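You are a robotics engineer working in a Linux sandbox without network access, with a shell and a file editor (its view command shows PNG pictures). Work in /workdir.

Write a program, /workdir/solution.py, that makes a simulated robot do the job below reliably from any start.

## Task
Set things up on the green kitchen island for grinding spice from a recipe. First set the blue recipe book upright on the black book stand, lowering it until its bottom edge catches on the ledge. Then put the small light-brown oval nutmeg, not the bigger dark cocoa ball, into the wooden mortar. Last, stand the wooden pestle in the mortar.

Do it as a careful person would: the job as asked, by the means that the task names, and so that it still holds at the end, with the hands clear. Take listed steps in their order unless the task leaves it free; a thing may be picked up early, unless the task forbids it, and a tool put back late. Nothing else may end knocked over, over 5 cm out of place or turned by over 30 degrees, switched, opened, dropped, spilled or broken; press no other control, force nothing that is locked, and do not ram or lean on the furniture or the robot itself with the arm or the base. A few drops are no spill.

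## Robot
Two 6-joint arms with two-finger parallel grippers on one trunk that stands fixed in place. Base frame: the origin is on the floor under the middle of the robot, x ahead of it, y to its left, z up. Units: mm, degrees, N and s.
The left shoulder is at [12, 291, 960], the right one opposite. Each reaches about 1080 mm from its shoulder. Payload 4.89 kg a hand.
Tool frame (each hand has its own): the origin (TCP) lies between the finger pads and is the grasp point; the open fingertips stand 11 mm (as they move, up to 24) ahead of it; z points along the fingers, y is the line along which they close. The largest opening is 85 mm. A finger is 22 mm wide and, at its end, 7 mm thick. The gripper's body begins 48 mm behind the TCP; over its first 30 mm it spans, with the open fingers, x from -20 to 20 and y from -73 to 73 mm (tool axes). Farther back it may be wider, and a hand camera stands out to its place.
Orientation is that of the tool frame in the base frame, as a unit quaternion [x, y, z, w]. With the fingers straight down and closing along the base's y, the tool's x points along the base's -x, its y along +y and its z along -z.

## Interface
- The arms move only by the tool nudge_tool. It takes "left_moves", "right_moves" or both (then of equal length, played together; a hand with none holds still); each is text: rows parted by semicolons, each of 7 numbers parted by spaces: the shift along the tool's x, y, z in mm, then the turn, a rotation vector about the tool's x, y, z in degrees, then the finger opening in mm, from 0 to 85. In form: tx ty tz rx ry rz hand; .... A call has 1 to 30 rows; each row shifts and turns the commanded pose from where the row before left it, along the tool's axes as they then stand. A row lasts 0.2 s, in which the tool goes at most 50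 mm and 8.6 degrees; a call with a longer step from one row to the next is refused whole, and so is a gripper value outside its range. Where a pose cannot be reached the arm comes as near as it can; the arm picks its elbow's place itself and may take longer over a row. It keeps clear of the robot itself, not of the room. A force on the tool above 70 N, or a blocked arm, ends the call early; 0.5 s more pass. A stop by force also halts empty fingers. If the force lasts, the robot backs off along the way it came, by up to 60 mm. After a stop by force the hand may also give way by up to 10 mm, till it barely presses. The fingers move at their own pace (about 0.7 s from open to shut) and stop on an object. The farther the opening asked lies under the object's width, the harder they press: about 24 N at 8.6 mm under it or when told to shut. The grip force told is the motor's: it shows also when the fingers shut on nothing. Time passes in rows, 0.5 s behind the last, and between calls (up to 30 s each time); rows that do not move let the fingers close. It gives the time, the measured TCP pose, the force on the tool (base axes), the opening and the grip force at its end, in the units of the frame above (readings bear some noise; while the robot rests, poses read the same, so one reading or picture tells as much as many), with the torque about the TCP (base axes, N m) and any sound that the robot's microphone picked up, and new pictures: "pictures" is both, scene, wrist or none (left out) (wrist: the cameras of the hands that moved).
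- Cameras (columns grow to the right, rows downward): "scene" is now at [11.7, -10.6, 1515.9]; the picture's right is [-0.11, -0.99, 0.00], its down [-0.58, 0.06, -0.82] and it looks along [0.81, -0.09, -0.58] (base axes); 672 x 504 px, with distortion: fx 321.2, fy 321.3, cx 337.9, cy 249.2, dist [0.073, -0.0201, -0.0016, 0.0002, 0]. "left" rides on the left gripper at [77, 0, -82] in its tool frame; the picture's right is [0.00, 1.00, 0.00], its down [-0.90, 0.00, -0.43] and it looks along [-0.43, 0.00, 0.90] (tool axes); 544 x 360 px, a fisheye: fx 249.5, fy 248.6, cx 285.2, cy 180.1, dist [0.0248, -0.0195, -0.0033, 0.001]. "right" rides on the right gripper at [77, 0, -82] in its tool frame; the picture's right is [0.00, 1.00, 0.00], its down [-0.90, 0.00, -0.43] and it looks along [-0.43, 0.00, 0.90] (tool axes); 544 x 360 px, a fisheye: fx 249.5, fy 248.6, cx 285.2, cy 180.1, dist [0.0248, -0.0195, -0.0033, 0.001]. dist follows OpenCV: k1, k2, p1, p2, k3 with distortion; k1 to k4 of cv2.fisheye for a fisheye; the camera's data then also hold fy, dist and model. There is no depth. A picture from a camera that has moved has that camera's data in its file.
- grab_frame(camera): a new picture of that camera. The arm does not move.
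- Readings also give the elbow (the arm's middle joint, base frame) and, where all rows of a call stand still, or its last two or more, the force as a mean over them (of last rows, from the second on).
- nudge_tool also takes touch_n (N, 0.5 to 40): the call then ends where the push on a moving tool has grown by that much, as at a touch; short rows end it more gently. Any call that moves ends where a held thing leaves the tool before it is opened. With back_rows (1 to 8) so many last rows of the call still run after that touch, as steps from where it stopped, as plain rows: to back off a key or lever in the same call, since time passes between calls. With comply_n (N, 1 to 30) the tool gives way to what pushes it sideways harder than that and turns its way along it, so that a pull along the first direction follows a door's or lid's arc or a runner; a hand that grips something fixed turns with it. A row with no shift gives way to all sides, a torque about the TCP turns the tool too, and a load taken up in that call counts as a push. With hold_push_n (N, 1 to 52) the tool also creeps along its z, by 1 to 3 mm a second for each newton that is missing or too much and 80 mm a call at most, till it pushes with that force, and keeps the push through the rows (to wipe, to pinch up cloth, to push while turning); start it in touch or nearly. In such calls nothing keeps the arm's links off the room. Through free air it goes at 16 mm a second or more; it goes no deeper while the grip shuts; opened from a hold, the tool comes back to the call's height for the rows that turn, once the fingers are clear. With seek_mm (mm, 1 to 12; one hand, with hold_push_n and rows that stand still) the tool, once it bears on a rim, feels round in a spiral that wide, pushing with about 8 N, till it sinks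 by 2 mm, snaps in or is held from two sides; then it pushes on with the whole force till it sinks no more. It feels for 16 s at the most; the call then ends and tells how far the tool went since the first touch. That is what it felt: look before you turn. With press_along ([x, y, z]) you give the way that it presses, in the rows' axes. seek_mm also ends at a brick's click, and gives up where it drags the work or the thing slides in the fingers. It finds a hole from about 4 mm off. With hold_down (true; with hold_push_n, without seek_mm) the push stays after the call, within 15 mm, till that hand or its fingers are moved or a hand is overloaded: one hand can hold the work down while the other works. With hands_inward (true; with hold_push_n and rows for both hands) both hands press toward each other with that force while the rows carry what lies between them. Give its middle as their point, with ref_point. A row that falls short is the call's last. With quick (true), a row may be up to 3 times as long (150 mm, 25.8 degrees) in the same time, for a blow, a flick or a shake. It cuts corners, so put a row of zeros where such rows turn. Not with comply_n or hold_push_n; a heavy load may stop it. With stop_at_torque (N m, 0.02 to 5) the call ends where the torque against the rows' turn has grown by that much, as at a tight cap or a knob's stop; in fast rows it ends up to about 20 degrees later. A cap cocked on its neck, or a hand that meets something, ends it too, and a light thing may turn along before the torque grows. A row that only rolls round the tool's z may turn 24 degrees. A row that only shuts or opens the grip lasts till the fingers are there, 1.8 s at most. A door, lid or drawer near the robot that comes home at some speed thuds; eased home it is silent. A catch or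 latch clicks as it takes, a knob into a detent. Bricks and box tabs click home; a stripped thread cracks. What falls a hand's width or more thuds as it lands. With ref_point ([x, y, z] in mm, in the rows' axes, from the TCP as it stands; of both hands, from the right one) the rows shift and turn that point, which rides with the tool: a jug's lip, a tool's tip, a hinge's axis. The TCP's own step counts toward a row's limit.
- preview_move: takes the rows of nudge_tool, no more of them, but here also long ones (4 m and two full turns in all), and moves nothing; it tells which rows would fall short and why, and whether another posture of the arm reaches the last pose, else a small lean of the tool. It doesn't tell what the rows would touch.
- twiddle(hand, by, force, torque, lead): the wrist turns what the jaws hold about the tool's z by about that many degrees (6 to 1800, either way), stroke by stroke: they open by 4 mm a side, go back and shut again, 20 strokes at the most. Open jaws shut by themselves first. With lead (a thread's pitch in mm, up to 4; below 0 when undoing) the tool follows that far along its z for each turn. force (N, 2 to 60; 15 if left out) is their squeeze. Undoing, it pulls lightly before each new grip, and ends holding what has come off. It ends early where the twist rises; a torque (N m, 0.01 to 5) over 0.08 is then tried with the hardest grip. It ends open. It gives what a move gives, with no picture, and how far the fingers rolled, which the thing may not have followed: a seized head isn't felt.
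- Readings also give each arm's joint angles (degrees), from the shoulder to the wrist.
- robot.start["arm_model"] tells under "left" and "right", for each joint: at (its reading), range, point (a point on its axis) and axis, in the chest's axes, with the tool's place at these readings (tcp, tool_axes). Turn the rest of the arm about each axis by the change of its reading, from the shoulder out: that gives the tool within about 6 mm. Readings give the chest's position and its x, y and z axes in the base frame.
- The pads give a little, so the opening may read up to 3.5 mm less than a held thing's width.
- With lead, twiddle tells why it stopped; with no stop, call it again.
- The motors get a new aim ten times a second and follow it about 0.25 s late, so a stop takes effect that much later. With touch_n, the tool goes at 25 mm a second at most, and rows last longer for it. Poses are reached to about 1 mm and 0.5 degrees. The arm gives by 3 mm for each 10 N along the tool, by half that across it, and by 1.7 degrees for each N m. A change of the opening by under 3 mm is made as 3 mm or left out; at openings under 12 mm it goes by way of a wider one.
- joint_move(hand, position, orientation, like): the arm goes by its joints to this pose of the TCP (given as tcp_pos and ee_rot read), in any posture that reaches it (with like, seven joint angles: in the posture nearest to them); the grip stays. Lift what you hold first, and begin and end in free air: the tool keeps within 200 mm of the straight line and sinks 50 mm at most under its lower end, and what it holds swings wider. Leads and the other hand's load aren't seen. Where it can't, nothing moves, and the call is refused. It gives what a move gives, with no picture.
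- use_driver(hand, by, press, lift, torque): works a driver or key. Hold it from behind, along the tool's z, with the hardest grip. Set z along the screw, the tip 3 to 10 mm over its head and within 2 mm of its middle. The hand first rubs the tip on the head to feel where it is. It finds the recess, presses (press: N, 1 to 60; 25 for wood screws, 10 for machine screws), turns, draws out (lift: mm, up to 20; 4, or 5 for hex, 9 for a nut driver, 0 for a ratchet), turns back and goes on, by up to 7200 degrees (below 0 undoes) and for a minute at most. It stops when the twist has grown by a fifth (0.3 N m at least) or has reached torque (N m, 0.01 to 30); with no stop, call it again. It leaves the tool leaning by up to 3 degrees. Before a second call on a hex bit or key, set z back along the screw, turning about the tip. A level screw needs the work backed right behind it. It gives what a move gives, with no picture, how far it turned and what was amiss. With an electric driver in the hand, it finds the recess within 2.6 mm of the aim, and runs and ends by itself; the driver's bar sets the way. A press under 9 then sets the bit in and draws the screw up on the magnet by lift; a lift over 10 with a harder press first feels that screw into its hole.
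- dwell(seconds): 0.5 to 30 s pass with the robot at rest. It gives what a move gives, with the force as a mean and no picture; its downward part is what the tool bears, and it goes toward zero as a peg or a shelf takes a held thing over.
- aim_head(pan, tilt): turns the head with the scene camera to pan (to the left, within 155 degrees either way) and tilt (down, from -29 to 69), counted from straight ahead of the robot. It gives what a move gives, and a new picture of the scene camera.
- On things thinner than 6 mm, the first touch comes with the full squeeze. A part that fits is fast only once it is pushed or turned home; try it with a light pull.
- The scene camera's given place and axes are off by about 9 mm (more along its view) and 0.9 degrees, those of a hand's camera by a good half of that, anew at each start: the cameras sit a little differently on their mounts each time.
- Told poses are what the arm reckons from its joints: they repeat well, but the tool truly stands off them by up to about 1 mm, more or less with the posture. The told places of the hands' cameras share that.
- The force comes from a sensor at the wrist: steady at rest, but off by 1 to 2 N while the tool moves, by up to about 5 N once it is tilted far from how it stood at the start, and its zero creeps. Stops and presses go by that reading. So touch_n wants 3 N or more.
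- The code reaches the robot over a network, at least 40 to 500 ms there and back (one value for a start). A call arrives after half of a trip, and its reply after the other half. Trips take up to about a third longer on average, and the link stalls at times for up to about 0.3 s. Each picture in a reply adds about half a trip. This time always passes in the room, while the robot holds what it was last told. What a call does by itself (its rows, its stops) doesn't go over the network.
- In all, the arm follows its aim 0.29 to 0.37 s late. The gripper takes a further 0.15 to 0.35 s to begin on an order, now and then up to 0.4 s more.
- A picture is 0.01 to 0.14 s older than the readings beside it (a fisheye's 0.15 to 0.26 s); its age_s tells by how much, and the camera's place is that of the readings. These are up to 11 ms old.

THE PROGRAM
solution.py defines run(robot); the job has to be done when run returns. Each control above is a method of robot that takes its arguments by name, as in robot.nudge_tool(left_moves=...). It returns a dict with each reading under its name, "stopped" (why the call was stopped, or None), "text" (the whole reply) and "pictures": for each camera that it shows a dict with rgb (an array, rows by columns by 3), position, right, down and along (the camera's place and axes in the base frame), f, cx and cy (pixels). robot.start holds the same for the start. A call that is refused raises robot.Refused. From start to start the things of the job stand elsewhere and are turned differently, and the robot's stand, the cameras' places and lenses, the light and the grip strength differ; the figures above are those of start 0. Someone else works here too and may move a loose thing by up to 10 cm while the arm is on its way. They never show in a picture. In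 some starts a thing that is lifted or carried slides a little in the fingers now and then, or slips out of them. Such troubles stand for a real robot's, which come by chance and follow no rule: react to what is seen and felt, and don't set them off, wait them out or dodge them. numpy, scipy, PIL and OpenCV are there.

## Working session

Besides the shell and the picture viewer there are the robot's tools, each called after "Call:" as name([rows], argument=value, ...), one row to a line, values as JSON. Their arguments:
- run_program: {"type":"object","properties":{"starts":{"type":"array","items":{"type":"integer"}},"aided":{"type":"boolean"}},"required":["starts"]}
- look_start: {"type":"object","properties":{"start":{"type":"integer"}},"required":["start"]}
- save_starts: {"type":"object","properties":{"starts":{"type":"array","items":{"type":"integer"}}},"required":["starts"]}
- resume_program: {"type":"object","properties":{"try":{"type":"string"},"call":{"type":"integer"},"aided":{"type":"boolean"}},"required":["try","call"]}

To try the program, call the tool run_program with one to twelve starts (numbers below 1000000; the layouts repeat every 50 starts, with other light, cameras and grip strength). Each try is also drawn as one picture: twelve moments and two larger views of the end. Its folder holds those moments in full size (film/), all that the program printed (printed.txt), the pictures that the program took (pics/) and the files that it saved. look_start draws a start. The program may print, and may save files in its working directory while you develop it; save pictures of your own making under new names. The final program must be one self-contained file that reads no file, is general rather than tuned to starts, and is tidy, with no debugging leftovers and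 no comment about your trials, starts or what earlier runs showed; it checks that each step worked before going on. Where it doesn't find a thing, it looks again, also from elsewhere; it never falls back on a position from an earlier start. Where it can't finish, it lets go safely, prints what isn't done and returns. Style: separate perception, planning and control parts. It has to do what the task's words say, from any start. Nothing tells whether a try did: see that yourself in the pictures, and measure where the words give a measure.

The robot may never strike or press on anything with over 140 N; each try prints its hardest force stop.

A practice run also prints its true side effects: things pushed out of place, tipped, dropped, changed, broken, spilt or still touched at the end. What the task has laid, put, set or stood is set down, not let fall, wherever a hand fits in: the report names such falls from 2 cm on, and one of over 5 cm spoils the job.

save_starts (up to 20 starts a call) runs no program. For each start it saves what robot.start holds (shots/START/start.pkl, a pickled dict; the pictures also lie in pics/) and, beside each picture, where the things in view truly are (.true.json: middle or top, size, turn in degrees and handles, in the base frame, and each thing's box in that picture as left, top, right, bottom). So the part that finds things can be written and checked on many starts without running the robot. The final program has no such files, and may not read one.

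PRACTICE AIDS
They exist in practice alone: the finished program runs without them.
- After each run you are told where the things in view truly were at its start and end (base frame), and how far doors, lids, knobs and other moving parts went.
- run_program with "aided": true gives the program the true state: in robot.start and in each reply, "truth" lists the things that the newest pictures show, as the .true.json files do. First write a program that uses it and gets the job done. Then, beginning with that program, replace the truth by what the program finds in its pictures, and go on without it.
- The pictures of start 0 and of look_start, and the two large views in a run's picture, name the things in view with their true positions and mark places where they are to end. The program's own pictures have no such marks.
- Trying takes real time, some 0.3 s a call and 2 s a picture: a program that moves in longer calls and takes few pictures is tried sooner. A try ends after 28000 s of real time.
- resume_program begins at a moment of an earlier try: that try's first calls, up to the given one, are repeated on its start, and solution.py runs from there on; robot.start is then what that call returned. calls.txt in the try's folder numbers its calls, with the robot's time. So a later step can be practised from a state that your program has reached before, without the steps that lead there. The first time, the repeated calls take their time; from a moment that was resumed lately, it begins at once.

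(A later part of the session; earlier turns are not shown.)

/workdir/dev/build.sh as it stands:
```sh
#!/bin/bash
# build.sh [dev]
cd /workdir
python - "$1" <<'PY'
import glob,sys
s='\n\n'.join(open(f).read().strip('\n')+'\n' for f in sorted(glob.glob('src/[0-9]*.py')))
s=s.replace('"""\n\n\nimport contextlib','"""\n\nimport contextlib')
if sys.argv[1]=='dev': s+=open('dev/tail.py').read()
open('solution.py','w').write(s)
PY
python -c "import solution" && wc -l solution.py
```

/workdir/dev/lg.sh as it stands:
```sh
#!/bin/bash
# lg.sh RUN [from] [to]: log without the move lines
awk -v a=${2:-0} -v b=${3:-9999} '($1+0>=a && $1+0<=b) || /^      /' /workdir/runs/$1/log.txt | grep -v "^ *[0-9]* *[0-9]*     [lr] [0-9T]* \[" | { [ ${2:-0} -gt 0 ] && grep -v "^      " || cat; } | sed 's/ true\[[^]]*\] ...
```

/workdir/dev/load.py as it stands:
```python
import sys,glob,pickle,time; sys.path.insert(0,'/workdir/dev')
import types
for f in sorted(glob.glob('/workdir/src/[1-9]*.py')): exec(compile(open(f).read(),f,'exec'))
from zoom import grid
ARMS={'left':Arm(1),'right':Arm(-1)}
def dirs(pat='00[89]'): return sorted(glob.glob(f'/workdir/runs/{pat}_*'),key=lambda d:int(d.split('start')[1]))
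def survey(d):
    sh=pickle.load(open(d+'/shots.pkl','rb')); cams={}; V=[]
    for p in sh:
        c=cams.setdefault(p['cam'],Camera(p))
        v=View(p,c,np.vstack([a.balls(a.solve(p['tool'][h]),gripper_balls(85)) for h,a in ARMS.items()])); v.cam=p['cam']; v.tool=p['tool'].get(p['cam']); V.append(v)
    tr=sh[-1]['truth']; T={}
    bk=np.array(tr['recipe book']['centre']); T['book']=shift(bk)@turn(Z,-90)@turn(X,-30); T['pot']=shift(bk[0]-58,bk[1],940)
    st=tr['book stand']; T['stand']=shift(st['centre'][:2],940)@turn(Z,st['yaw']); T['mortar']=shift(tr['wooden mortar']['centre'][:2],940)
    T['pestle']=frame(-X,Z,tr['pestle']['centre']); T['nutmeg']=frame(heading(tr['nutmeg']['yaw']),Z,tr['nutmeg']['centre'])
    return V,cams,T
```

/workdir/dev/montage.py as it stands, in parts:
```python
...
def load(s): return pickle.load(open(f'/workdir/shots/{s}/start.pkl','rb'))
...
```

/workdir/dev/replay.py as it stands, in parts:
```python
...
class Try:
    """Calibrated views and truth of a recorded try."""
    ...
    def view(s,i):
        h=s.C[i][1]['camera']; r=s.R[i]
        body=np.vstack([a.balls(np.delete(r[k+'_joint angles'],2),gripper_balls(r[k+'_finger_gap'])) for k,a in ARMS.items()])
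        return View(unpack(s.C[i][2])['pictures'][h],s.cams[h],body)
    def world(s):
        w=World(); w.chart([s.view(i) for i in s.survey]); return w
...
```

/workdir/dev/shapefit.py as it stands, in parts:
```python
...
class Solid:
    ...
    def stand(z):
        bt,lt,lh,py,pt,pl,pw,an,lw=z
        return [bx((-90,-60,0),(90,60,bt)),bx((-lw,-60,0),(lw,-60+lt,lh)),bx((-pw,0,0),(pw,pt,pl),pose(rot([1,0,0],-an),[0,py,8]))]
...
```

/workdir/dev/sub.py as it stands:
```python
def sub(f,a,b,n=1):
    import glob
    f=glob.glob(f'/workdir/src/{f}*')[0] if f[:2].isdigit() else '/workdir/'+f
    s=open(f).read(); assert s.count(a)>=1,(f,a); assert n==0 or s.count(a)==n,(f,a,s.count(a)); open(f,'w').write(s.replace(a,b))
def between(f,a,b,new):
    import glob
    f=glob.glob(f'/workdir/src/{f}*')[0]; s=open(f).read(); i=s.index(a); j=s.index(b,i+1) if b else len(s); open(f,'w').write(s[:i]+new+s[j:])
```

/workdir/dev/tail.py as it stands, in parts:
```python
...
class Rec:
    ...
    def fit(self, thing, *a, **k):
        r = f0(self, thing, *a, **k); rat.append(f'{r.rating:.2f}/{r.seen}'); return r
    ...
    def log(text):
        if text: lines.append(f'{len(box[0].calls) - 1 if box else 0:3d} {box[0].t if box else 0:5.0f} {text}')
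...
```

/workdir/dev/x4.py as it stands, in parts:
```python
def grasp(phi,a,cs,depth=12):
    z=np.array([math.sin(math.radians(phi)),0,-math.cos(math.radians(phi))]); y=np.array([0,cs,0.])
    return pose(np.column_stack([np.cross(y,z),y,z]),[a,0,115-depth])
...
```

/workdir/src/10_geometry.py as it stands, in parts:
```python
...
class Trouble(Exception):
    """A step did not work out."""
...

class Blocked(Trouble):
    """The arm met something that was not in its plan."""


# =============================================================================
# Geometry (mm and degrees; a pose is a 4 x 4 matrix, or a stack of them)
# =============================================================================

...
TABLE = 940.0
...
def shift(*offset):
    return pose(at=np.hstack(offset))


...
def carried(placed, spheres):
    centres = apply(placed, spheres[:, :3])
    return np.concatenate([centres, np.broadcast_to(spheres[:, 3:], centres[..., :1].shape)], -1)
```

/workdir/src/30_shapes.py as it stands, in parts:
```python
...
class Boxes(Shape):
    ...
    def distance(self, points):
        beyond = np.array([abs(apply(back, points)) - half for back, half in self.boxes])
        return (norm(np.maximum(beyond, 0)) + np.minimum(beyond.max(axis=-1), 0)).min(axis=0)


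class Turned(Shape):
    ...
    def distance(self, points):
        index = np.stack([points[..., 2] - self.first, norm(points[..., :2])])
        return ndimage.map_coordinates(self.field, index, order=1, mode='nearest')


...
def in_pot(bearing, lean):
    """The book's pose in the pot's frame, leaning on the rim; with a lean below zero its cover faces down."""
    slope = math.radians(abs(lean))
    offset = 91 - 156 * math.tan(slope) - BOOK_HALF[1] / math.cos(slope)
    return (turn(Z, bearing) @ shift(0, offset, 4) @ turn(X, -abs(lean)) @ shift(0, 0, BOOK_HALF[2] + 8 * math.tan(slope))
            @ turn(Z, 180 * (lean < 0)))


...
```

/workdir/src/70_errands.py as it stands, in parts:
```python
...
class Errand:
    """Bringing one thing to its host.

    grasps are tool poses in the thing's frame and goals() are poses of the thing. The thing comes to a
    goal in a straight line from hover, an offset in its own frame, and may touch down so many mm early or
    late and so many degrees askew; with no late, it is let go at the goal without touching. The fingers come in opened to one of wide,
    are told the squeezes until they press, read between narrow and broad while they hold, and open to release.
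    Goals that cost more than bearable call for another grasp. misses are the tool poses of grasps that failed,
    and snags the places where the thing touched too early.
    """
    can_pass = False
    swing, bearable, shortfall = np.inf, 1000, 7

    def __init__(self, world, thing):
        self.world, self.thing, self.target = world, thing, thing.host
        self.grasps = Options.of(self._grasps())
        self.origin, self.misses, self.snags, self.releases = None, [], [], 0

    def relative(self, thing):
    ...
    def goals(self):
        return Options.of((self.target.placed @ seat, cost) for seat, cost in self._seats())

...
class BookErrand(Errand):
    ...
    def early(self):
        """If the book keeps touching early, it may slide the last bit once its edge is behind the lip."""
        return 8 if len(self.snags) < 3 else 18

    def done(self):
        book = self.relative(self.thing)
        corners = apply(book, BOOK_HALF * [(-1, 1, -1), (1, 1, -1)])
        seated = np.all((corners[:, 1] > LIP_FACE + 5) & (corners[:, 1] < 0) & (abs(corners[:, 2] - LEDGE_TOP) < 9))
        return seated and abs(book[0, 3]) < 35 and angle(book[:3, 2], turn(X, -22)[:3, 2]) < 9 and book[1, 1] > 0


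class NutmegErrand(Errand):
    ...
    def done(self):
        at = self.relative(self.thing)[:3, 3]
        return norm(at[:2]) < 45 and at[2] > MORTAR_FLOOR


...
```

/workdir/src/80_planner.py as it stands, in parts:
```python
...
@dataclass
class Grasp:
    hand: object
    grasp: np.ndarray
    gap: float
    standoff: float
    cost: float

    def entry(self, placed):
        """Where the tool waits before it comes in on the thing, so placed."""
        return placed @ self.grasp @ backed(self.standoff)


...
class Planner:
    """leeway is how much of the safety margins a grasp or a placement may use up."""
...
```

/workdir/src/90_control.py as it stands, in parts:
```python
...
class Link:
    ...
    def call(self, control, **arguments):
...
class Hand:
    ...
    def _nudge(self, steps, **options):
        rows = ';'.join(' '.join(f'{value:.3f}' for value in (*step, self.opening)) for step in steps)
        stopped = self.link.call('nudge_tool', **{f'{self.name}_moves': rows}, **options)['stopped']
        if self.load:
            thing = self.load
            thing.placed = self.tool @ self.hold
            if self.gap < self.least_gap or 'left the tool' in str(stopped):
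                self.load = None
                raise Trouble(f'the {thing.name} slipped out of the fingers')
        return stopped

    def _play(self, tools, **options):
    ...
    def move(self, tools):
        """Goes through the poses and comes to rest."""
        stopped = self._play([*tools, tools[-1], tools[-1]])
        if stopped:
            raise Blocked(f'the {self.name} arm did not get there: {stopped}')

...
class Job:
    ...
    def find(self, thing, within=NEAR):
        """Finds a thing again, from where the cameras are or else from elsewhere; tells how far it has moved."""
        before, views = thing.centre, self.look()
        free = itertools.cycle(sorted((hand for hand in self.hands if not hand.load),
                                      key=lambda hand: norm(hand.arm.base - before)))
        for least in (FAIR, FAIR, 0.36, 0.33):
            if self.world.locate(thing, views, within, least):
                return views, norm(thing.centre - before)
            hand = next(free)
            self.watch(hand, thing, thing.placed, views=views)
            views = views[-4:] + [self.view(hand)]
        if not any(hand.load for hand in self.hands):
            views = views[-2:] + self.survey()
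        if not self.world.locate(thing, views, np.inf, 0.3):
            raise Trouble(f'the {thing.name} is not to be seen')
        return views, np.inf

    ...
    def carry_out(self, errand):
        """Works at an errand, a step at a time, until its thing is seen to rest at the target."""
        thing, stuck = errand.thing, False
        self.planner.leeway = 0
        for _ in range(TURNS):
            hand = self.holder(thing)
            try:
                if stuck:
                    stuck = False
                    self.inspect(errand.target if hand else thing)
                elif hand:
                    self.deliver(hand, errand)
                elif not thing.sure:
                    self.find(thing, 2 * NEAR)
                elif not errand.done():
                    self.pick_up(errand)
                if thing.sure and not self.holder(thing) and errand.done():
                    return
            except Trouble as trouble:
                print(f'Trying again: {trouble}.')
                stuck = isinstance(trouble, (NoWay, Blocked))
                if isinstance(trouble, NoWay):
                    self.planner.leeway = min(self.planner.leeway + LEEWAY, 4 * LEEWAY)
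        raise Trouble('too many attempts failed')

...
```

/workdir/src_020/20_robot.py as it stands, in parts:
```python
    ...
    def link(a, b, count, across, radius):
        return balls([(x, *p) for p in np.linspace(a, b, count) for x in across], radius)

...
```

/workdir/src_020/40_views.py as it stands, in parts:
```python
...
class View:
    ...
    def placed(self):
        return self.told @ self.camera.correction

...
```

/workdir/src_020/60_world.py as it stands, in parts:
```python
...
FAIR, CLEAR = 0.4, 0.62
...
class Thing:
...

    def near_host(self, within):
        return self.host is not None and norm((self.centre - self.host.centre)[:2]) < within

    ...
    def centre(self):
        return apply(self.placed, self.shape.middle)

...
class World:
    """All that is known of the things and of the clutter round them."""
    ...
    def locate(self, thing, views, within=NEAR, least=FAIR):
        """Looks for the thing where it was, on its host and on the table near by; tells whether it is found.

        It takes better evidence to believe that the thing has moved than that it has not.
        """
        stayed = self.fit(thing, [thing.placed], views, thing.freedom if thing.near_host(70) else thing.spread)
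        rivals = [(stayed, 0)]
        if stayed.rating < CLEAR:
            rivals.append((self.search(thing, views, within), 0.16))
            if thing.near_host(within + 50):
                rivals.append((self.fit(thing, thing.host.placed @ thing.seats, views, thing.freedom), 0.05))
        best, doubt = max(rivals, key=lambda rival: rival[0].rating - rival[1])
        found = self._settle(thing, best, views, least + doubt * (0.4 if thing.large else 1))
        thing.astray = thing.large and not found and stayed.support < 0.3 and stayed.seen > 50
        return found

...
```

```bash
cd /workdir/dev; cat > t50.py <<'EOF'
from replay import *
T=Try('020_start81'); D=pickle.load(open('/workdir/runs/018_start31/world.pkl','rb')); w=World(); w.clutter.full=D['full']; w.clutter.top=D['top']
for t,p in zip(w.things,D['placed']): t.placed=p; t.charted=True
print(w.pot.centre, T.truths[60]['recipe book'])
for G in ([in_pot(b,l) for b in range(0,360,20) for l in (33,43,-33,-43)],[in_pot(b,l) for b in range(0,360,20) for l in (38,-38)],[in_pot(b,l) for b in range(0,360,30) for l in (40,-40)]):
  for I in ([37,38],[42,43],[42,43,45],[42,43,45,48],[i for i in T.shots if 50<i<82][-12:]):
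    V=[T.view(i) for i in I]; t=time.time()
    s=w.fit(w.book,w.pot.placed@np.array(G),V,w.book.spread); print(len(G),I[:4],f'{s.rating:.2f}/{s.seen}',s.placed[:3,3].round(),s.placed[:3,1].round(2),s.placed[:3,2].round(2),f'{time.time()-t:.0f}s',flush=True)
EOF
python t50.py
```

```text
[ 530.16542887 -290.68677451 1020.32570768] {'name': 'recipe book', 'centre': [508.0, -285.0, 1034.0], 'size': [160.0, 86.0, 224.0], 'yaw': -103.0, 'tilt': 60, 'foot_top_z': [942.0, 1127.0]}
72 [37, 38] 0.43/97 [ 521. -291. 1093.] [ 0.94 -0.09  0.32] [-0.32 -0.01  0.95] 3s
72 [42, 43] 0.59/156 [ 509. -279. 1035.] [ 0.73 -0.13  0.67] [-0.65  0.15  0.74] 3s
72 [42, 43, 45] 0.52/247 [ 509. -281. 1036.] [ 0.72 -0.16  0.67] [-0.66  0.13  0.74] 4s
72 [42, 43, 45, 48] 0.54/321 [ 509. -283. 1036.] [ 0.72 -0.16  0.67] [-0.66  0.13  0.74] 5s
72 [55, 58, 60, 62] 0.61/406 [ 509. -286. 1035.] [ 0.72 -0.17  0.67] [-0.66  0.15  0.74] 7s
36 [37, 38] 0.43/100 [ 529. -287. 1111.] [ 0.96 -0.09  0.26] [-0.26  0.    0.96] 1s
36 [42, 43] 0.60/156 [ 509. -279. 1035.] [ 0.73 -0.13  0.67] [-0.65  0.15  0.74] 1s
36 [42, 43, 45] 0.52/247 [ 509. -281. 1036.] [ 0.72 -0.16  0.67] [-0.66  0.13  0.74] 2s
36 [42, 43, 45, 48] 0.54/321 [ 509. -283. 1036.] [ 0.72 -0.16  0.67] [-0.66  0.13  0.74] 3s
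36 [55, 58, 60, 62] 0.61/406 [ 509. -286. 1035.] [ 0.72 -0.17  0.67] [-0.66  0.15  0.74] 4s
24 [37, 38] 0.40/92 [ 509. -297. 1064.] [ 0.91 -0.12  0.4 ] [-0.41 -0.04  0.91] 1s
24 [42, 43] 0.60/156 [ 509. -279. 1035.] [ 0.73 -0.13  0.67] [-0.65  0.15  0.74] 1s
24 [42, 43, 45] 0.52/247 [ 509. -281. 1036.] [ 0.72 -0.16  0.67] [-0.66  0.13  0.74] 2s
24 [42, 43, 45, 48] 0.54/321 [ 509. -283. 1036.] [ 0.72 -0.16  0.67] [-0.66  0.13  0.74] 3s
24 [55, 58, 60, 62] 0.61/406 [ 509. -286. 1035.] [ 0.72 -0.17  0.67] [-0.66  0.15  0.74] 3s
```

```bash
cd /workdir; sed -n 1,400p runs/020_start81/log.txt | awk '$1>=26 && $1<=43' | cut -c1-200; grep -l "slipped" runs/*/log.txt
```

```text
 26    53     l 19 [ 400  450 1350] g85.0/85.1 0.0N F[-0.1, -0.2, 0.0] 
 26    53 chart 0.91/511 0.82/754 0.82/344 0.71/751 0.87/399 0.87/194
 26    53 STALE book stand [  1. -70.]
 26    53 PICK_UP recipe book
 26    53   grasp right cost28 gap26 at[ 0  0 84] z[-0.26  0.   -0.97] phi-15 s-1
 27    73     r 1 [ 399 -449 1350] g26.0/26.0 0.1N F[-0.7, -0.5, 0.1] 
 28    77     r 18 [ 673 -313 1200] g26.0/26.0 0.0N F[0.9, -0.7, 0.7] 
 29    83     l 23 [ 537 -192 1200] g85.0/85.1 0.1N F[0.6, 0.0, 0.5] 
 31    83   locate recipe book v2 True [0.69/237] err[1 0 0] true[ 588 -290 1048] yaw-90.0 tilt12 up29
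 32    89     r 24T [ 629 -290 1121] g26.0/26.0 0.1N F[1.7, -0.8, 1.5] 
 33    90     r 1 [ 629 -290 1121] g0.00/16.1 22.1N F[1.7, -0.4, 1.3] 
 34    92     r 7 [ 624 -292 1146] g0.00/16.1 21.8N F[1.0, -0.8, -0.1] 
 34    92 SET_DOWN recipe book
 34    92   goal at[  0 -16 121] up15
 35    98     l 23 [ 402  451 1352] g85.0/85.1 0.0N F[0.1, -0.1, -0.1] 
 36   102     r 30 [ 594 -263 1241] g0.00/0.0 17.0N F[0.1, -0.4, -0.3] stopped in row 12 (right hand): the held thing left the tool; the commanded pose is now the measured one
 36   102 PRINT Trying again: the recipe book slipped out of the fingers.
 38   102   locate recipe book v2 True [0.58/85 s0.25/102] err[ 73 -11 144] true[ 496 -282 1039] yaw-103.0 tilt56 up27
 38   102 PICK_UP recipe book
 38   102   grasp right cost20 gap40 at[62  0 73] z[-0.71  0.   -0.71] phi-45 s-1
 39   109     r 1 [ 594 -263 1240] g40.0/40.0 0.0N F[0.3, -0.7, -0.3] 
 40   114     r 22 [ 560 -363 1354] g40.0/40.0 0.0N F[-0.1, -0.4, -0.5] 
 41   120     l 22 [ 525 -164 1317] g85.0/85.1 0.1N F[0.3, -0.8, 0.9] 
 43   120   locate recipe book v2 False [0.11/242 s0.21/110] err[ 61  -8 149] true[ 508 -285 1034] yaw-103.0 tilt60 up27
runs/016_start10/log.txt
runs/016_start12/log.txt
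runs/020_start81/log.txt
```

```bash
cd /workdir/dev; python - <<'EOF'
from sub import *
sub('10','''class Blocked(Trouble):
    """The arm met something that was not in its plan."""
''','''class Blocked(Trouble):
    """The arm met something that was not in its plan."""


class Lost(Trouble):
    """A thing was not found, wherever the cameras looked."""
''')
sub('60','''    def near_host(self, within):''','''    def drop(self):
        """Takes the thing to have fallen straight down."""
        spheres = carried(self.placed, self.shape.cover)
        self.placed = shift(0, 0, TABLE - np.min(spheres[:, 2] - spheres[:, 3])) @ self.placed

    def near_host(self, within):''')
sub('60','''        """Looks for the thing where it was, on its host and on the table near by; tells whether it is found.
''','''        """Looks for the thing where it was, on the table near by, on its host and in the pot; tells whether it is found.
''')
sub('60','''        best, doubt = max(rivals''','''        if thing is self.book and stayed.rating < FAIR and self.pot.distance(thing.centre, within) < within:
            fallen = [self.pot.placed @ in_pot(bearing, lean) for bearing in range(0, 360, 20) for lean in (38, -38)]
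            rivals.append((self.fit(thing, fallen, views, thing.spread), 0.16))
        best, doubt = max(rivals''')
sub('90','''                self.load = None
                raise Trouble(f'the {thing.name} slipped''','''                self.load = None
                thing.drop()
                self.link.call('dwell', seconds=2)
                raise Trouble(f'the {thing.name} slipped''')
sub('90',"raise Trouble(f'the {thing.name} is not to be seen')","raise Lost(f'the {thing.name} is not to be seen')")
sub('90','''        thing, stuck = errand.thing, False
''','''        thing, stuck, losses = errand.thing, False, 0
''')
sub('90','''                print(f'Trying again: {trouble}.')
''','''                losses += isinstance(trouble, Lost)
                if losses > 3:
                    raise
                print(f'Trying again: {trouble}.')
''')
between('70','''    grasps are tool poses in''','''    can_pass = False''','''    grasps are tool poses in the thing's frame; the fingers may stop short of one by shortfall. They come in
    opened to one of wide, are told the squeezes until they press, read between narrow and broad while they
    hold, and open to release. The thing is first raised by lift, and swing limits the lever of its weight.

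    goals() are poses of the thing; those that cost more than bearable call for another grasp. The thing comes
    to a goal in a straight line from hover, an offset in its own frame, and may touch down so many mm early
    or late and so many degrees askew; with no late, it is let go at the goal without touching.

    misses are the tool poses of grasps that failed, and snags the places where the thing touched too early.
    """
''')
sub('80','''class Grasp:
    hand''','''class Grasp:
    """A hand, its tool's pose in the thing's frame, and the opening and the distance to come in with."""
    hand''')
EOF
cat t7.py | head -60; nproc
```

```text
from load import *
np.set_printoptions(suppress=True,linewidth=170,precision=1)
class H:
    def __init__(s,n):
        s.name=n; s.arm=ARMS[n]; s.posture=s.arm.solve(frame(-Z,-X,[400,450*s.arm.side,1350])); s.load=None; s.hold=None; s.gap=85
    def riding(s):
        b=gripper_balls(s.gap); return b if s.load is None else np.vstack([b,carried(s.hold,s.load.shape.cover)])
    def balls(s): return s.arm.balls(s.posture,s.riding())
def world(d):
    w=World(); w.peppercorns=heading(37*int(d.split('start')[1])); D=pickle.load(open(d+'/world.pkl','rb')); w.clutter.full=D['full']; w.clutter.top=D['top']
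    for t,p in zip(w.things,D['placed']): t.placed=p
    return w
def gdesc(g): z=g[:3,2]; return f"phi{math.degrees(math.atan2(z[0],-z[2])):.0f} a{g[0,3]:.0f} d{115-g[2,3]:.0f} s{g[1,1]:.0f}"
if __name__=='__main__':
  for d in dirs():
    s=int(d.split('start')[1])
    if len(sys.argv)>1 and s not in eval(sys.argv[1]): continue
    w=world(d); P=Planner(w); out=f'{s:2d}'
    for E in (BookErrand,NutmegErrand,PestleErrand):
        e=E(w); hs=[H('left'),H('right')]; t=time.time(); other=lambda h:hs[h is hs[0]]
        try:
            g=P.choose_grasp(hs,e); h=g.hand; out+=f' | {h.name[0]} {g.cost:.0f} g{g.gap} '+(gdesc(g.grasp) if E is BookErrand else '')
            h.gap=g.gap; P.route(h,h.arm.solve(g.entry(e.thing.placed)),other(h).balls())
            h.load=e.thing; h.hold=inverse(g.grasp); h.gap=e.narrow+5; h.posture=h.arm.solve(shift(0,0,25)@e.thing.placed@g.grasp)
            for k in range(3):
                try: goal=P.choose_goal(h,e); G=e.goals(); c=(P.goal_costs(h,e,inverse(h.hold),G.poses)[0]+G.costs).min(); break
                except NoWay:
                    if not e.can_pass: raise
                q,g=P.choose_pass(h,other(h),e); P.route(h,q,other(h).balls(),e.swing); T=h.arm.tool(q)@h.hold; out+=f' pass {g.cost:.0f} '+gdesc(g.grasp)
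                h.load=None; h.posture=H(h.name).posture; h=g.hand; h.load=e.thing; h.hold=inverse(g.grasp); h.gap=15; h.posture=h.arm.solve(T@g.grasp)
            q=h.arm.solve(goal@shift(e.hover)@inverse(h.hold)); r=P.route(h,q,other(h).balls(),e.swing); e.thing.placed=goal
            out+=f' ->{c:.0f} L{len(r)}/{sum(len(x) for x,_ in r)*4} sl{min([x.min() for _,x in r]+[99]):.0f} t{time.time()-t:.0f}'
        except Trouble as x: out+=f' !!{x}'; e.thing.placed=e.goals().poses[0]
    print(out,flush=True)
2
```

```bash
cd /workdir/dev; cat > drop.py <<'EOF'

# ---- development only: lets each thing go once, early in the lift ----
def _drops(log):
    f = Planner.way_up; done = set()
    def g(planner, hand, errand):
        tools = f(planner, hand, errand); name = errand.thing.name
        if name in done: return tools
        done.add(name); R = np.random.default_rng(int(planner.world.stand.centre[0] // 8) + len(name))
        n = max(3, min(len(tools), int(R.uniform(30, 130) / 6))); hand.move(tools[:n]); log(f'DROP {name} from {6 * n} mm')
        row = lambda o: hand.link.call('nudge_tool', **{f'{hand.name}_moves': f'0 0 0 0 0 0 {o};0 0 0 0 0 0 {o};0 0 0 0 0 0 {o}'})
        row(hand.gap + (4 if name == 'recipe book' else 20)); hand.least_gap = 99; hand.opening = hand.gap; hand._nudge([np.zeros(6)])
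    Planner.way_up = g
_instrument2 = instrument
def instrument(rec, log):
    _instrument2(rec, log); _drops(log)
EOF
./build.sh dev; (timeout 550 python t7.py "[0,2,5,11,15,16,18,21]" 2>&1 | cut -c1-260)
```

```text
1929 solution.py
 0 | r 40 g26 phi-45 a0 d21 s-1 ->7 L3/1020 sl10 t3 | l 15 g46  ->9 L2/368 sl24 t2 | l 16 g50  ->0 L3/740 sl17 t1
 2 | r 38 g26 phi45 a0 d21 s1 ->5 L4/864 sl9 t3 | l 18 g46  ->12 L2/728 sl25 t2 | l 14 g50  ->0 L4/708 sl7 t1
 5 | r 34 g26 phi-30 a0 d31 s-1 ->7 L4/1112 sl8 t3 | l 21 g46  ->14 L2/864 sl25 t3 | l 14 g50  ->0 L4/900 sl7 t1
11 | r 58 g26 phi-60 a46 d21 s-1 ->7 L6/2396 sl10 t5 | l 17 g46  ->11 L2/476 sl22 t3 | l 34 g38  ->0 L3/768 sl5 t1
15 | r 29 g26 phi-15 a0 d31 s-1 ->6 L5/1256 sl8 t3 | l 17 g46  ->12 L2/468 sl24 t2 !!no hand can take the pestle where it lies
16 | l 270 g40 phi70 a-68 d21 s1 pass 191 phi-90 a44 d110 s-1 pass 197 phi-64 a68 d21 s1 !!there is no free way for the arm | l 25 g46  ->17 L2/924 sl25 t2 | l 23 g50  ->0 L4/924 sl8 t1
18 | r 24 g26 phi0 a0 d31 s1 ->4 L3/1004 sl9 t3 | l 15 g46  ->10 L2/604 sl20 t1 | l 13 g50  ->0 L2/724 sl4 t1
21 | r 38 g26 phi-45 a0 d21 s-1 ->5 L3/1036 sl10 t3 | l 15 g46  ->9 L2/660 sl25 t2 | l 18 g50  ->0 L4/824 sl5 t1
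```

Call:
run_program(starts=[81,86,66,16,36,65,50,61], aided=true)

```text
start 81: the program ran to its end; ended at 275 s after 107 calls; force stops 0; side effects: none; picture: runs/021_start81/film.png
truly, at the start (base frame, mm): recipe book middle [588.0, -290.0, 1048.0], turned -90.0 degrees; book stand middle [821.0, 46.0, 1041.0], turned 171.0 degrees; nutmeg middle [414.0, 46.0, 950.0], turned -68.0 degrees; wooden mortar middle [665.0, 294.0, 993.0], turned -43.0 degrees; pestle middle [759.0, 464.0, 961.0], turned -180.0 degrees; soup pot middle [530.0, -290.0, 1020.0], turned 90.0 degrees
truly, at the end (base frame, mm): recipe book middle [820.0, 41.0, 1060.0], turned 171.0 degrees; book stand middle [821.0, 46.0, 1041.0], turned 171.0 degrees; nutmeg middle [643.0, 309.0, 990.0], turned -41.0 degrees; wooden mortar middle [665.0, 294.0, 993.0], turned -43.0 degrees; pestle middle [686.0, 287.0, 1075.0], turned -88.0 degrees; soup pot middle [530.0, -290.0, 1020.0], turned 90.0 degrees; cocoa ball middle [520.0, 330.0, 956.0], turned 90.0 degrees; lid middle [710.0, 570.0, 1052.0], turned -100.0 degrees
truly, parts that move: left island drawer slides from 0 (shut) to 343 (open) mm: 0 at the start, 0 to 0 on the way, 0 at the end
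t275 calls108 real753 cpu38 mem326

start 86: the program ran to its end; ended at 359 s after 115 calls; force stops 0; side effects: none; picture: runs/021_start86/film.png
truly, at the start (base frame, mm): recipe book middle [688.0, -390.0, 1048.0], turned -90.0 degrees; book stand middle [842.0, -99.0, 1041.0], turned -78.0 degrees; nutmeg middle [647.0, -134.0, 950.0], turned -132.0 degrees; wooden mortar middle [788.0, 167.0, 993.0], turned 108.0 degrees; pestle middle [859.0, 364.0, 961.0], turned -180.0 degrees
truly, at the end (base frame, mm): recipe book middle [846.0, -92.0, 1060.0], turned -79.0 degrees; book stand middle [843.0, -99.0, 1041.0], turned -79.0 degrees; wooden mortar middle [788.0, 167.0, 993.0], turned 108.0 degrees; pestle middle [777.0, 187.0, 1075.0], turned 62.0 degrees; soup pot middle [630.0, -390.0, 1020.0], turned 90.0 degrees
truly, parts that move: left island drawer slides from 0 (shut) to 343 (open) mm: 0 at the start, 0 to 0 on the way, 0 at the end
t359 calls116 real921 cpu52 mem330

start 66: the program ran to its end; ended at 461 s after 161 calls; force stops 0; side effects: none; picture: runs/021_start66/film.png
truly, at the start (base frame, mm): recipe book middle [688.0, -340.0, 1048.0], turned -90.0 degrees; book stand middle [1010.0, -56.0, 1041.0], turned 93.0 degrees; nutmeg middle [499.0, 164.0, 950.0], turned 107.0 degrees; wooden mortar middle [801.0, -4.0, 993.0], turned -143.0 degrees; pestle middle [859.0, 414.0, 961.0], turned -180.0 degrees
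truly, at the end (base frame, mm): recipe book middle [1007.0, -35.0, 1059.0], turned 93.0 degrees; book stand middle [1010.0, -56.0, 1041.0], turned 93.0 degrees; nutmeg middle [815.0, 24.0, 989.0], turned 54.0 degrees; wooden mortar middle [801.0, -4.0, 993.0], turned -143.0 degrees; pestle middle [788.0, -18.0, 1075.0], turned 168.0 degrees; soup pot middle [630.0, -340.0, 1020.0], turned 90.0 degrees
truly, parts that move: left island drawer slides from 0 (shut) to 343 (open) mm: 0 at the start, 0 to 0 on the way, 0 at the end
60 Trying again: there is no free way for the arm.
121 Trying again: the pestle slipped out of the fingers.
132 Trying again: the pestle slipped out of the fingers.
t461 calls162 real1218 cpu76 mem363

start 16: the program ran to its end; ended at 847 s after 257 calls; force stops 0; side effects: none; picture: runs/021_start16/film.png
truly, at the start (base frame, mm): recipe book middle [688.0, -340.0, 1048.0], turned -90.0 degrees; book stand middle [1010.0, -56.0, 1041.0], turned 93.0 degrees; nutmeg middle [499.0, 164.0, 950.0], turned 107.0 degrees; wooden mortar middle [801.0, -4.0, 993.0], turned -143.0 degrees; pestle middle [859.0, 413.0, 961.0], turned -180.0 degrees
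truly, at the end (base frame, mm): recipe book middle [1006.0, -33.0, 1059.0], turned 93.0 degrees; book stand middle [1009.0, -56.0, 1041.0], turned 93.0 degrees; nutmeg middle [812.0, 21.0, 990.0], turned 94.0 degrees; wooden mortar middle [801.0, -4.0, 993.0], turned -143.0 degrees; pestle middle [790.0, -23.0, 1075.0], turned 173.0 degrees; soup pot middle [630.0, -340.0, 1020.0], turned 90.0 degrees
truly, parts that move: left island drawer slides from 0 (shut) to 343 (open) mm: 0 at the start, 0 to 0 on the way, 0 at the end
105 Trying again: there is no free way for the arm.
152 Trying again: the recipe book did not come down on the book stand as it should.
160 Trying again: the recipe book did not come down on the book stand as it should.
t847 calls258 real2092 cpu118 mem332

start 36: the program ran to its end; ended at 359 s after 117 calls; force stops 0; side effects: none; picture: runs/021_start36/film.png
truly, at the start (base frame, mm): recipe book middle [688.0, -390.0, 1048.0], turned -90.0 degrees; book stand middle [842.0, -99.0, 1041.0], turned -78.0 degrees; nutmeg middle [647.0, -134.0, 950.0], turned -132.0 degrees; wooden mortar middle [788.0, 167.0, 993.0], turned 108.0 degrees; pestle middle [859.0, 364.0, 961.0], turned -180.0 degrees
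truly, at the end (base frame, mm): recipe book middle [844.0, -94.0, 1060.0], turned -78.0 degrees; book stand middle [843.0, -99.0, 1041.0], turned -78.0 degrees; wooden mortar middle [788.0, 167.0, 993.0], turned 108.0 degrees; pestle middle [771.0, 183.0, 1075.0], turned 64.0 degrees; soup pot middle [630.0, -390.0, 1020.0], turned 90.0 degrees
truly, parts that move: left island drawer slides from 0 (shut) to 343 (open) mm: 0 at the start, 0 to 0 on the way, 0 at the end
t359 calls118 real916 cpu45 mem333

start 65: the program ran to its end; ended at 268 s after 102 calls; force stops 0; side effects: none; picture: runs/021_start65/film.png
truly, at the start (base frame, mm): recipe book middle [588.0, -290.0, 1048.0], turned -90.0 degrees; book stand middle [828.0, 40.0, 1041.0], turned 171.0 degrees; nutmeg middle [579.0, 99.0, 950.0], turned -131.0 degrees; wooden mortar middle [669.0, 324.0, 993.0], turned -3.0 degrees; pestle middle [759.0, 463.0, 961.0], turned -180.0 degrees
truly, at the end (base frame, mm): recipe book middle [826.0, 33.0, 1061.0], turned 171.0 degrees; book stand middle [828.0, 39.0, 1041.0], turned 172.0 degrees; nutmeg middle [645.0, 333.0, 990.0], turned -22.0 degrees; wooden mortar middle [669.0, 324.0, 993.0], turned -3.0 degrees; pestle middle [690.0, 329.0, 1075.0], turned -49.0 degrees; soup pot middle [530.0, -290.0, 1020.0], turned 90.0 degrees; cocoa ball middle [520.0, 330.0, 956.0], turned 90.0 degrees; lid middle [710.0, 570.0, 1052.0], turned -100.0 degrees
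truly, parts that move: left island drawer slides from 0 (shut) to 343 (open) mm: 0 at the start, 0 to 0 on the way, 0 at the end
t268 calls103 real743 cpu37 mem367

start 50: the program ran to its end; ended at 255 s after 103 calls; force stops 0; side effects: none; picture: runs/021_start50/film.png
truly, at the start (base frame, mm): recipe book middle [638.0, -390.0, 1048.0], turned -90.0 degrees; book stand middle [843.0, -108.0, 1041.0], turned -101.0 degrees; nutmeg middle [558.0, -122.0, 950.0], turned 120.0 degrees; wooden mortar middle [735.0, 166.0, 993.0], turned 107.0 degrees; pestle middle [809.0, 364.0, 961.0], turned -180.0 degrees
truly, at the end (base frame, mm): recipe book middle [845.0, -113.0, 1060.0], turned -102.0 degrees; book stand middle [844.0, -108.0, 1041.0], turned -102.0 degrees; wooden mortar middle [735.0, 166.0, 993.0], turned 107.0 degrees; pestle middle [720.0, 181.0, 1075.0], turned 62.0 degrees; soup pot middle [580.0, -390.0, 1020.0], turned 90.0 degrees
truly, parts that move: left island drawer slides from 0 (shut) to 343 (open) mm: 0 at the start, 0 to 0 on the way, 0 at the end
t255 calls104 real704 cpu35 mem329

start 61: the program ran to its end; ended at 354 s after 130 calls; force stops 0; side effects: none; picture: runs/021_start61/film.png
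truly, at the start (base frame, mm): recipe book middle [688.0, -290.0, 1048.0], turned -90.0 degrees; book stand middle [850.0, 50.0, 1041.0], turned 168.0 degrees; nutmeg middle [626.0, 5.0, 950.0], turned 49.0 degrees; wooden mortar middle [831.0, 278.0, 993.0], turned 73.0 degrees; pestle middle [859.0, 464.0, 961.0], turned -180.0 degrees
truly, at the end (base frame, mm): recipe book middle [850.0, 43.0, 1061.0], turned 168.0 degrees; book stand middle [850.0, 50.0, 1041.0], turned 168.0 degrees; nutmeg middle [835.0, 256.0, 989.0], turned 99.0 degrees; wooden mortar middle [831.0, 278.0, 993.0], turned 73.0 degrees; pestle middle [839.0, 299.0, 1075.0], turned 24.0 degrees; soup pot middle [630.0, -290.0, 1020.0], turned 90.0 degrees
truly, parts that move: left island drawer slides from 0 (shut) to 343 (open) mm: 0 at the start, 0 to 0 on the way, 0 at the end
56 Trying again: the recipe book does not come to rest over the book stand.
t354 calls131 real938 cpu56 mem333
```

```bash
cd /workdir; cp -r src src_021; dev/lg.sh 021_start66 100 150; echo; dev/lg.sh 021_start61 26 70
```

```text
102 310 locate mortar v2 True [0.78/151] err[0 0 0] yaw-143.0 tilt0 up0 pep20/52.7
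102 310 goal at[11 18 51] up78
106 318 locate mortar v2 True [0.67/116] err[0 0 0] yaw-143.0 tilt0 up0 pep20/42.2
110 324 locate nutmeg v2 False [0.13/50 s0.34/76 0.35/62] err[-5 -8 1] yaw56.0 tilt11 up78 pep20/42.2
112 330 locate nutmeg v3 True [0.43/85 s0.34/76 0.39/83] err[0 0 3] yaw55.0 tilt11 up78 pep14/80.3
112 330 PICK_UP pestle
112 330 grasp left cost21 gap50 so90 at[ 9 -2 40] z[-0.85 0.15 -0.5 ] phi-60 s1
117 342 locate pestle v2 True [0.74/140] err[2 0 0] yaw-180.0 tilt9 up90 pep14/64.2
121 357 PRINT Trying again: the pestle slipped out of the fingers.
123 357 locate pestle v2 True [0.17/132 s0.61/118] err[-1 1 0] yaw-174.0 tilt109 up91 pep14/51.4
123 357 PICK_UP pestle
123 357 grasp left cost18 gap50 so90 at[ 6 0 38] z[-0.87 0. -0.5 ] phi-60 s1
128 367 locate pestle v2 True [0.72/141] err[0 0 0] yaw-174.0 tilt109 up91 pep14/41.1
132 381 PRINT Trying again: the pestle slipped out of the fingers.
134 381 locate pestle v2 True [0.63/126] err[ 3 1 -1] yaw-177.0 tilt118 up91 pep14/32.9
134 381 PICK_UP pestle
134 381 grasp left cost10 gap50 so90 at[10 0 24] z[-0.87 0. -0.5 ] phi-60 s1
139 390 locate pestle v2 True [0.68/145] err[ 3 0 -1] yaw-177.0 tilt118 up91 pep14/26.3
142 404 SET_DOWN pestle
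142 404 goal at[-14 -17 135] up0
148 422 locate mortar v2 True [0.56/169 s0.57/169] err[1 0 0] yaw-143.0 tilt0 up0 pep14/21.1
148 422 follow True [0.46/119 0.38/123 0.37/123] [ 0.2 -0.2 0.3 -0.1 0.2 -0.2] err[ 2 0 -2] yaw-143.0 tilt125
148 422 goal at[-14 -17 135] up0

 26 55 chart 0.71/491 0.76/704 0.83/350 0.71/876 0.78/272 0.82/266
 26 55 PICK_UP book
 26 55 grasp right cost57 gap26 so90 at[46 0 94] z[-0.87 0. -0.5 ] phi-60 s-1
 31 84 locate book v2 True [0.62/160] err[1 0 0] yaw-90.0 tilt12 up29
 34 98 SET_DOWN book
 34 98 goal at[ 0 -22 122] up12
 41 126 locate stand v2 True [0.53/107 s0.61/108] err[-1 1 0] yaw168.0 tilt0 up0
 41 126 follow True [0.72/159 0.72/159] [ 1.8 -0.4 -0.2 0.8 0. 0.1] err[-2 -1 -1] yaw170.0 tilt4
 41 126 goal at[ 0 -22 122] up12
 44 131 locate stand v2 True [0.54/104 s0.53/102] err[ 6 -5 0] yaw168.0 tilt0 up0
 44 131 follow True [0.71/160 0.72/160] [ 0.5 -0.1 -0.5 -0.1 0.1 0.4] err[-2 -1 -1] yaw169.0 tilt6
 44 131 goal at[ 0 -16 121] up15
 47 135 locate stand v2 True [0.43/109 s0.50/110] err[-2 1 0] yaw168.0 tilt0 up0
 47 135 follow True [0.77/160 0.77/160] [ 0.4 -0.1 -0.3 0. -0.1 0. ] err[-3 0 -1] yaw170.0 tilt3
 47 135 goal at[ 0 -16 121] up15
 50 139 locate stand v2 True [0.55/108 s0.52/105] err[ 6 -5 0] yaw168.0 tilt0 up0
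 50 139 follow True [0.75/160 0.75/160] [-0.1 -0.1 0.1 -0. -0. 0.2] err[-2 -1 0] yaw168.0 tilt3
 50 139 goal at[ 0 -16 121] up15
 53 143 locate stand v2 True [0.47/108 s0.52/109] err[-2 1 0] yaw168.0 tilt0 up0
 53 143 follow True [0.76/160 0.76/160] [ 0. -0.2 -0.4 0.1 0. -0. ] err[-2 -1 0] yaw169.0 tilt4
 53 143 goal at[ 0 -16 121] up15
 56 148 locate stand v2 True [0.51/104 s0.49/103] err[ 6 -5 0] yaw168.0 tilt0 up0
 56 148 follow True [0.76/160 0.76/160] [-0. 0. 0.2 -0.1 -0. 0.2] err[-3 0 0] yaw169.0 tilt3
 56 148 PRINT Trying again: the book does not come to rest over the stand.
 56 148 SET_DOWN book
 56 148 goal at[ 0 -16 121] up15
 60 155 locate stand v2 True [0.49/109 s0.47/109] err[ 6 -5 0] yaw168.0 tilt0 up0
 60 155 follow True [0.75/160 0.75/160] [-0.4 -0. -0.1 0. -0. -0. ] err[-3 0 0] yaw169.0 tilt3
 60 155 goal at[ 0 -16 121] up15
 63 158 locate stand v2 False [0.39/118 s0.47/109] err[ 6 -5 0] yaw168.0 tilt0 up0
 66 171 locate stand v3 True [0.52/206 s0.58/204] err[ 4 -4 0] yaw168.0 tilt0 up0
 66 171 follow True [0.70/313 0.71/313] [-1. 0.6 0.6 0. -0.1 0.3] err[-1 0 1] yaw170.0 tilt3
 66 171 goal at[ 0 -16 121] up15
 70 177 locate stand v2 True [0.49/158 s0.54/158] err[ 4 -4 0] yaw168.0 tilt0 up0
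 70 177 follow True [0.74/164 0.73/164] [-1.2 0.1 0.4 0.3 -0.1 -0.5] err[ 1 -2 1] yaw169.0 tilt4
```

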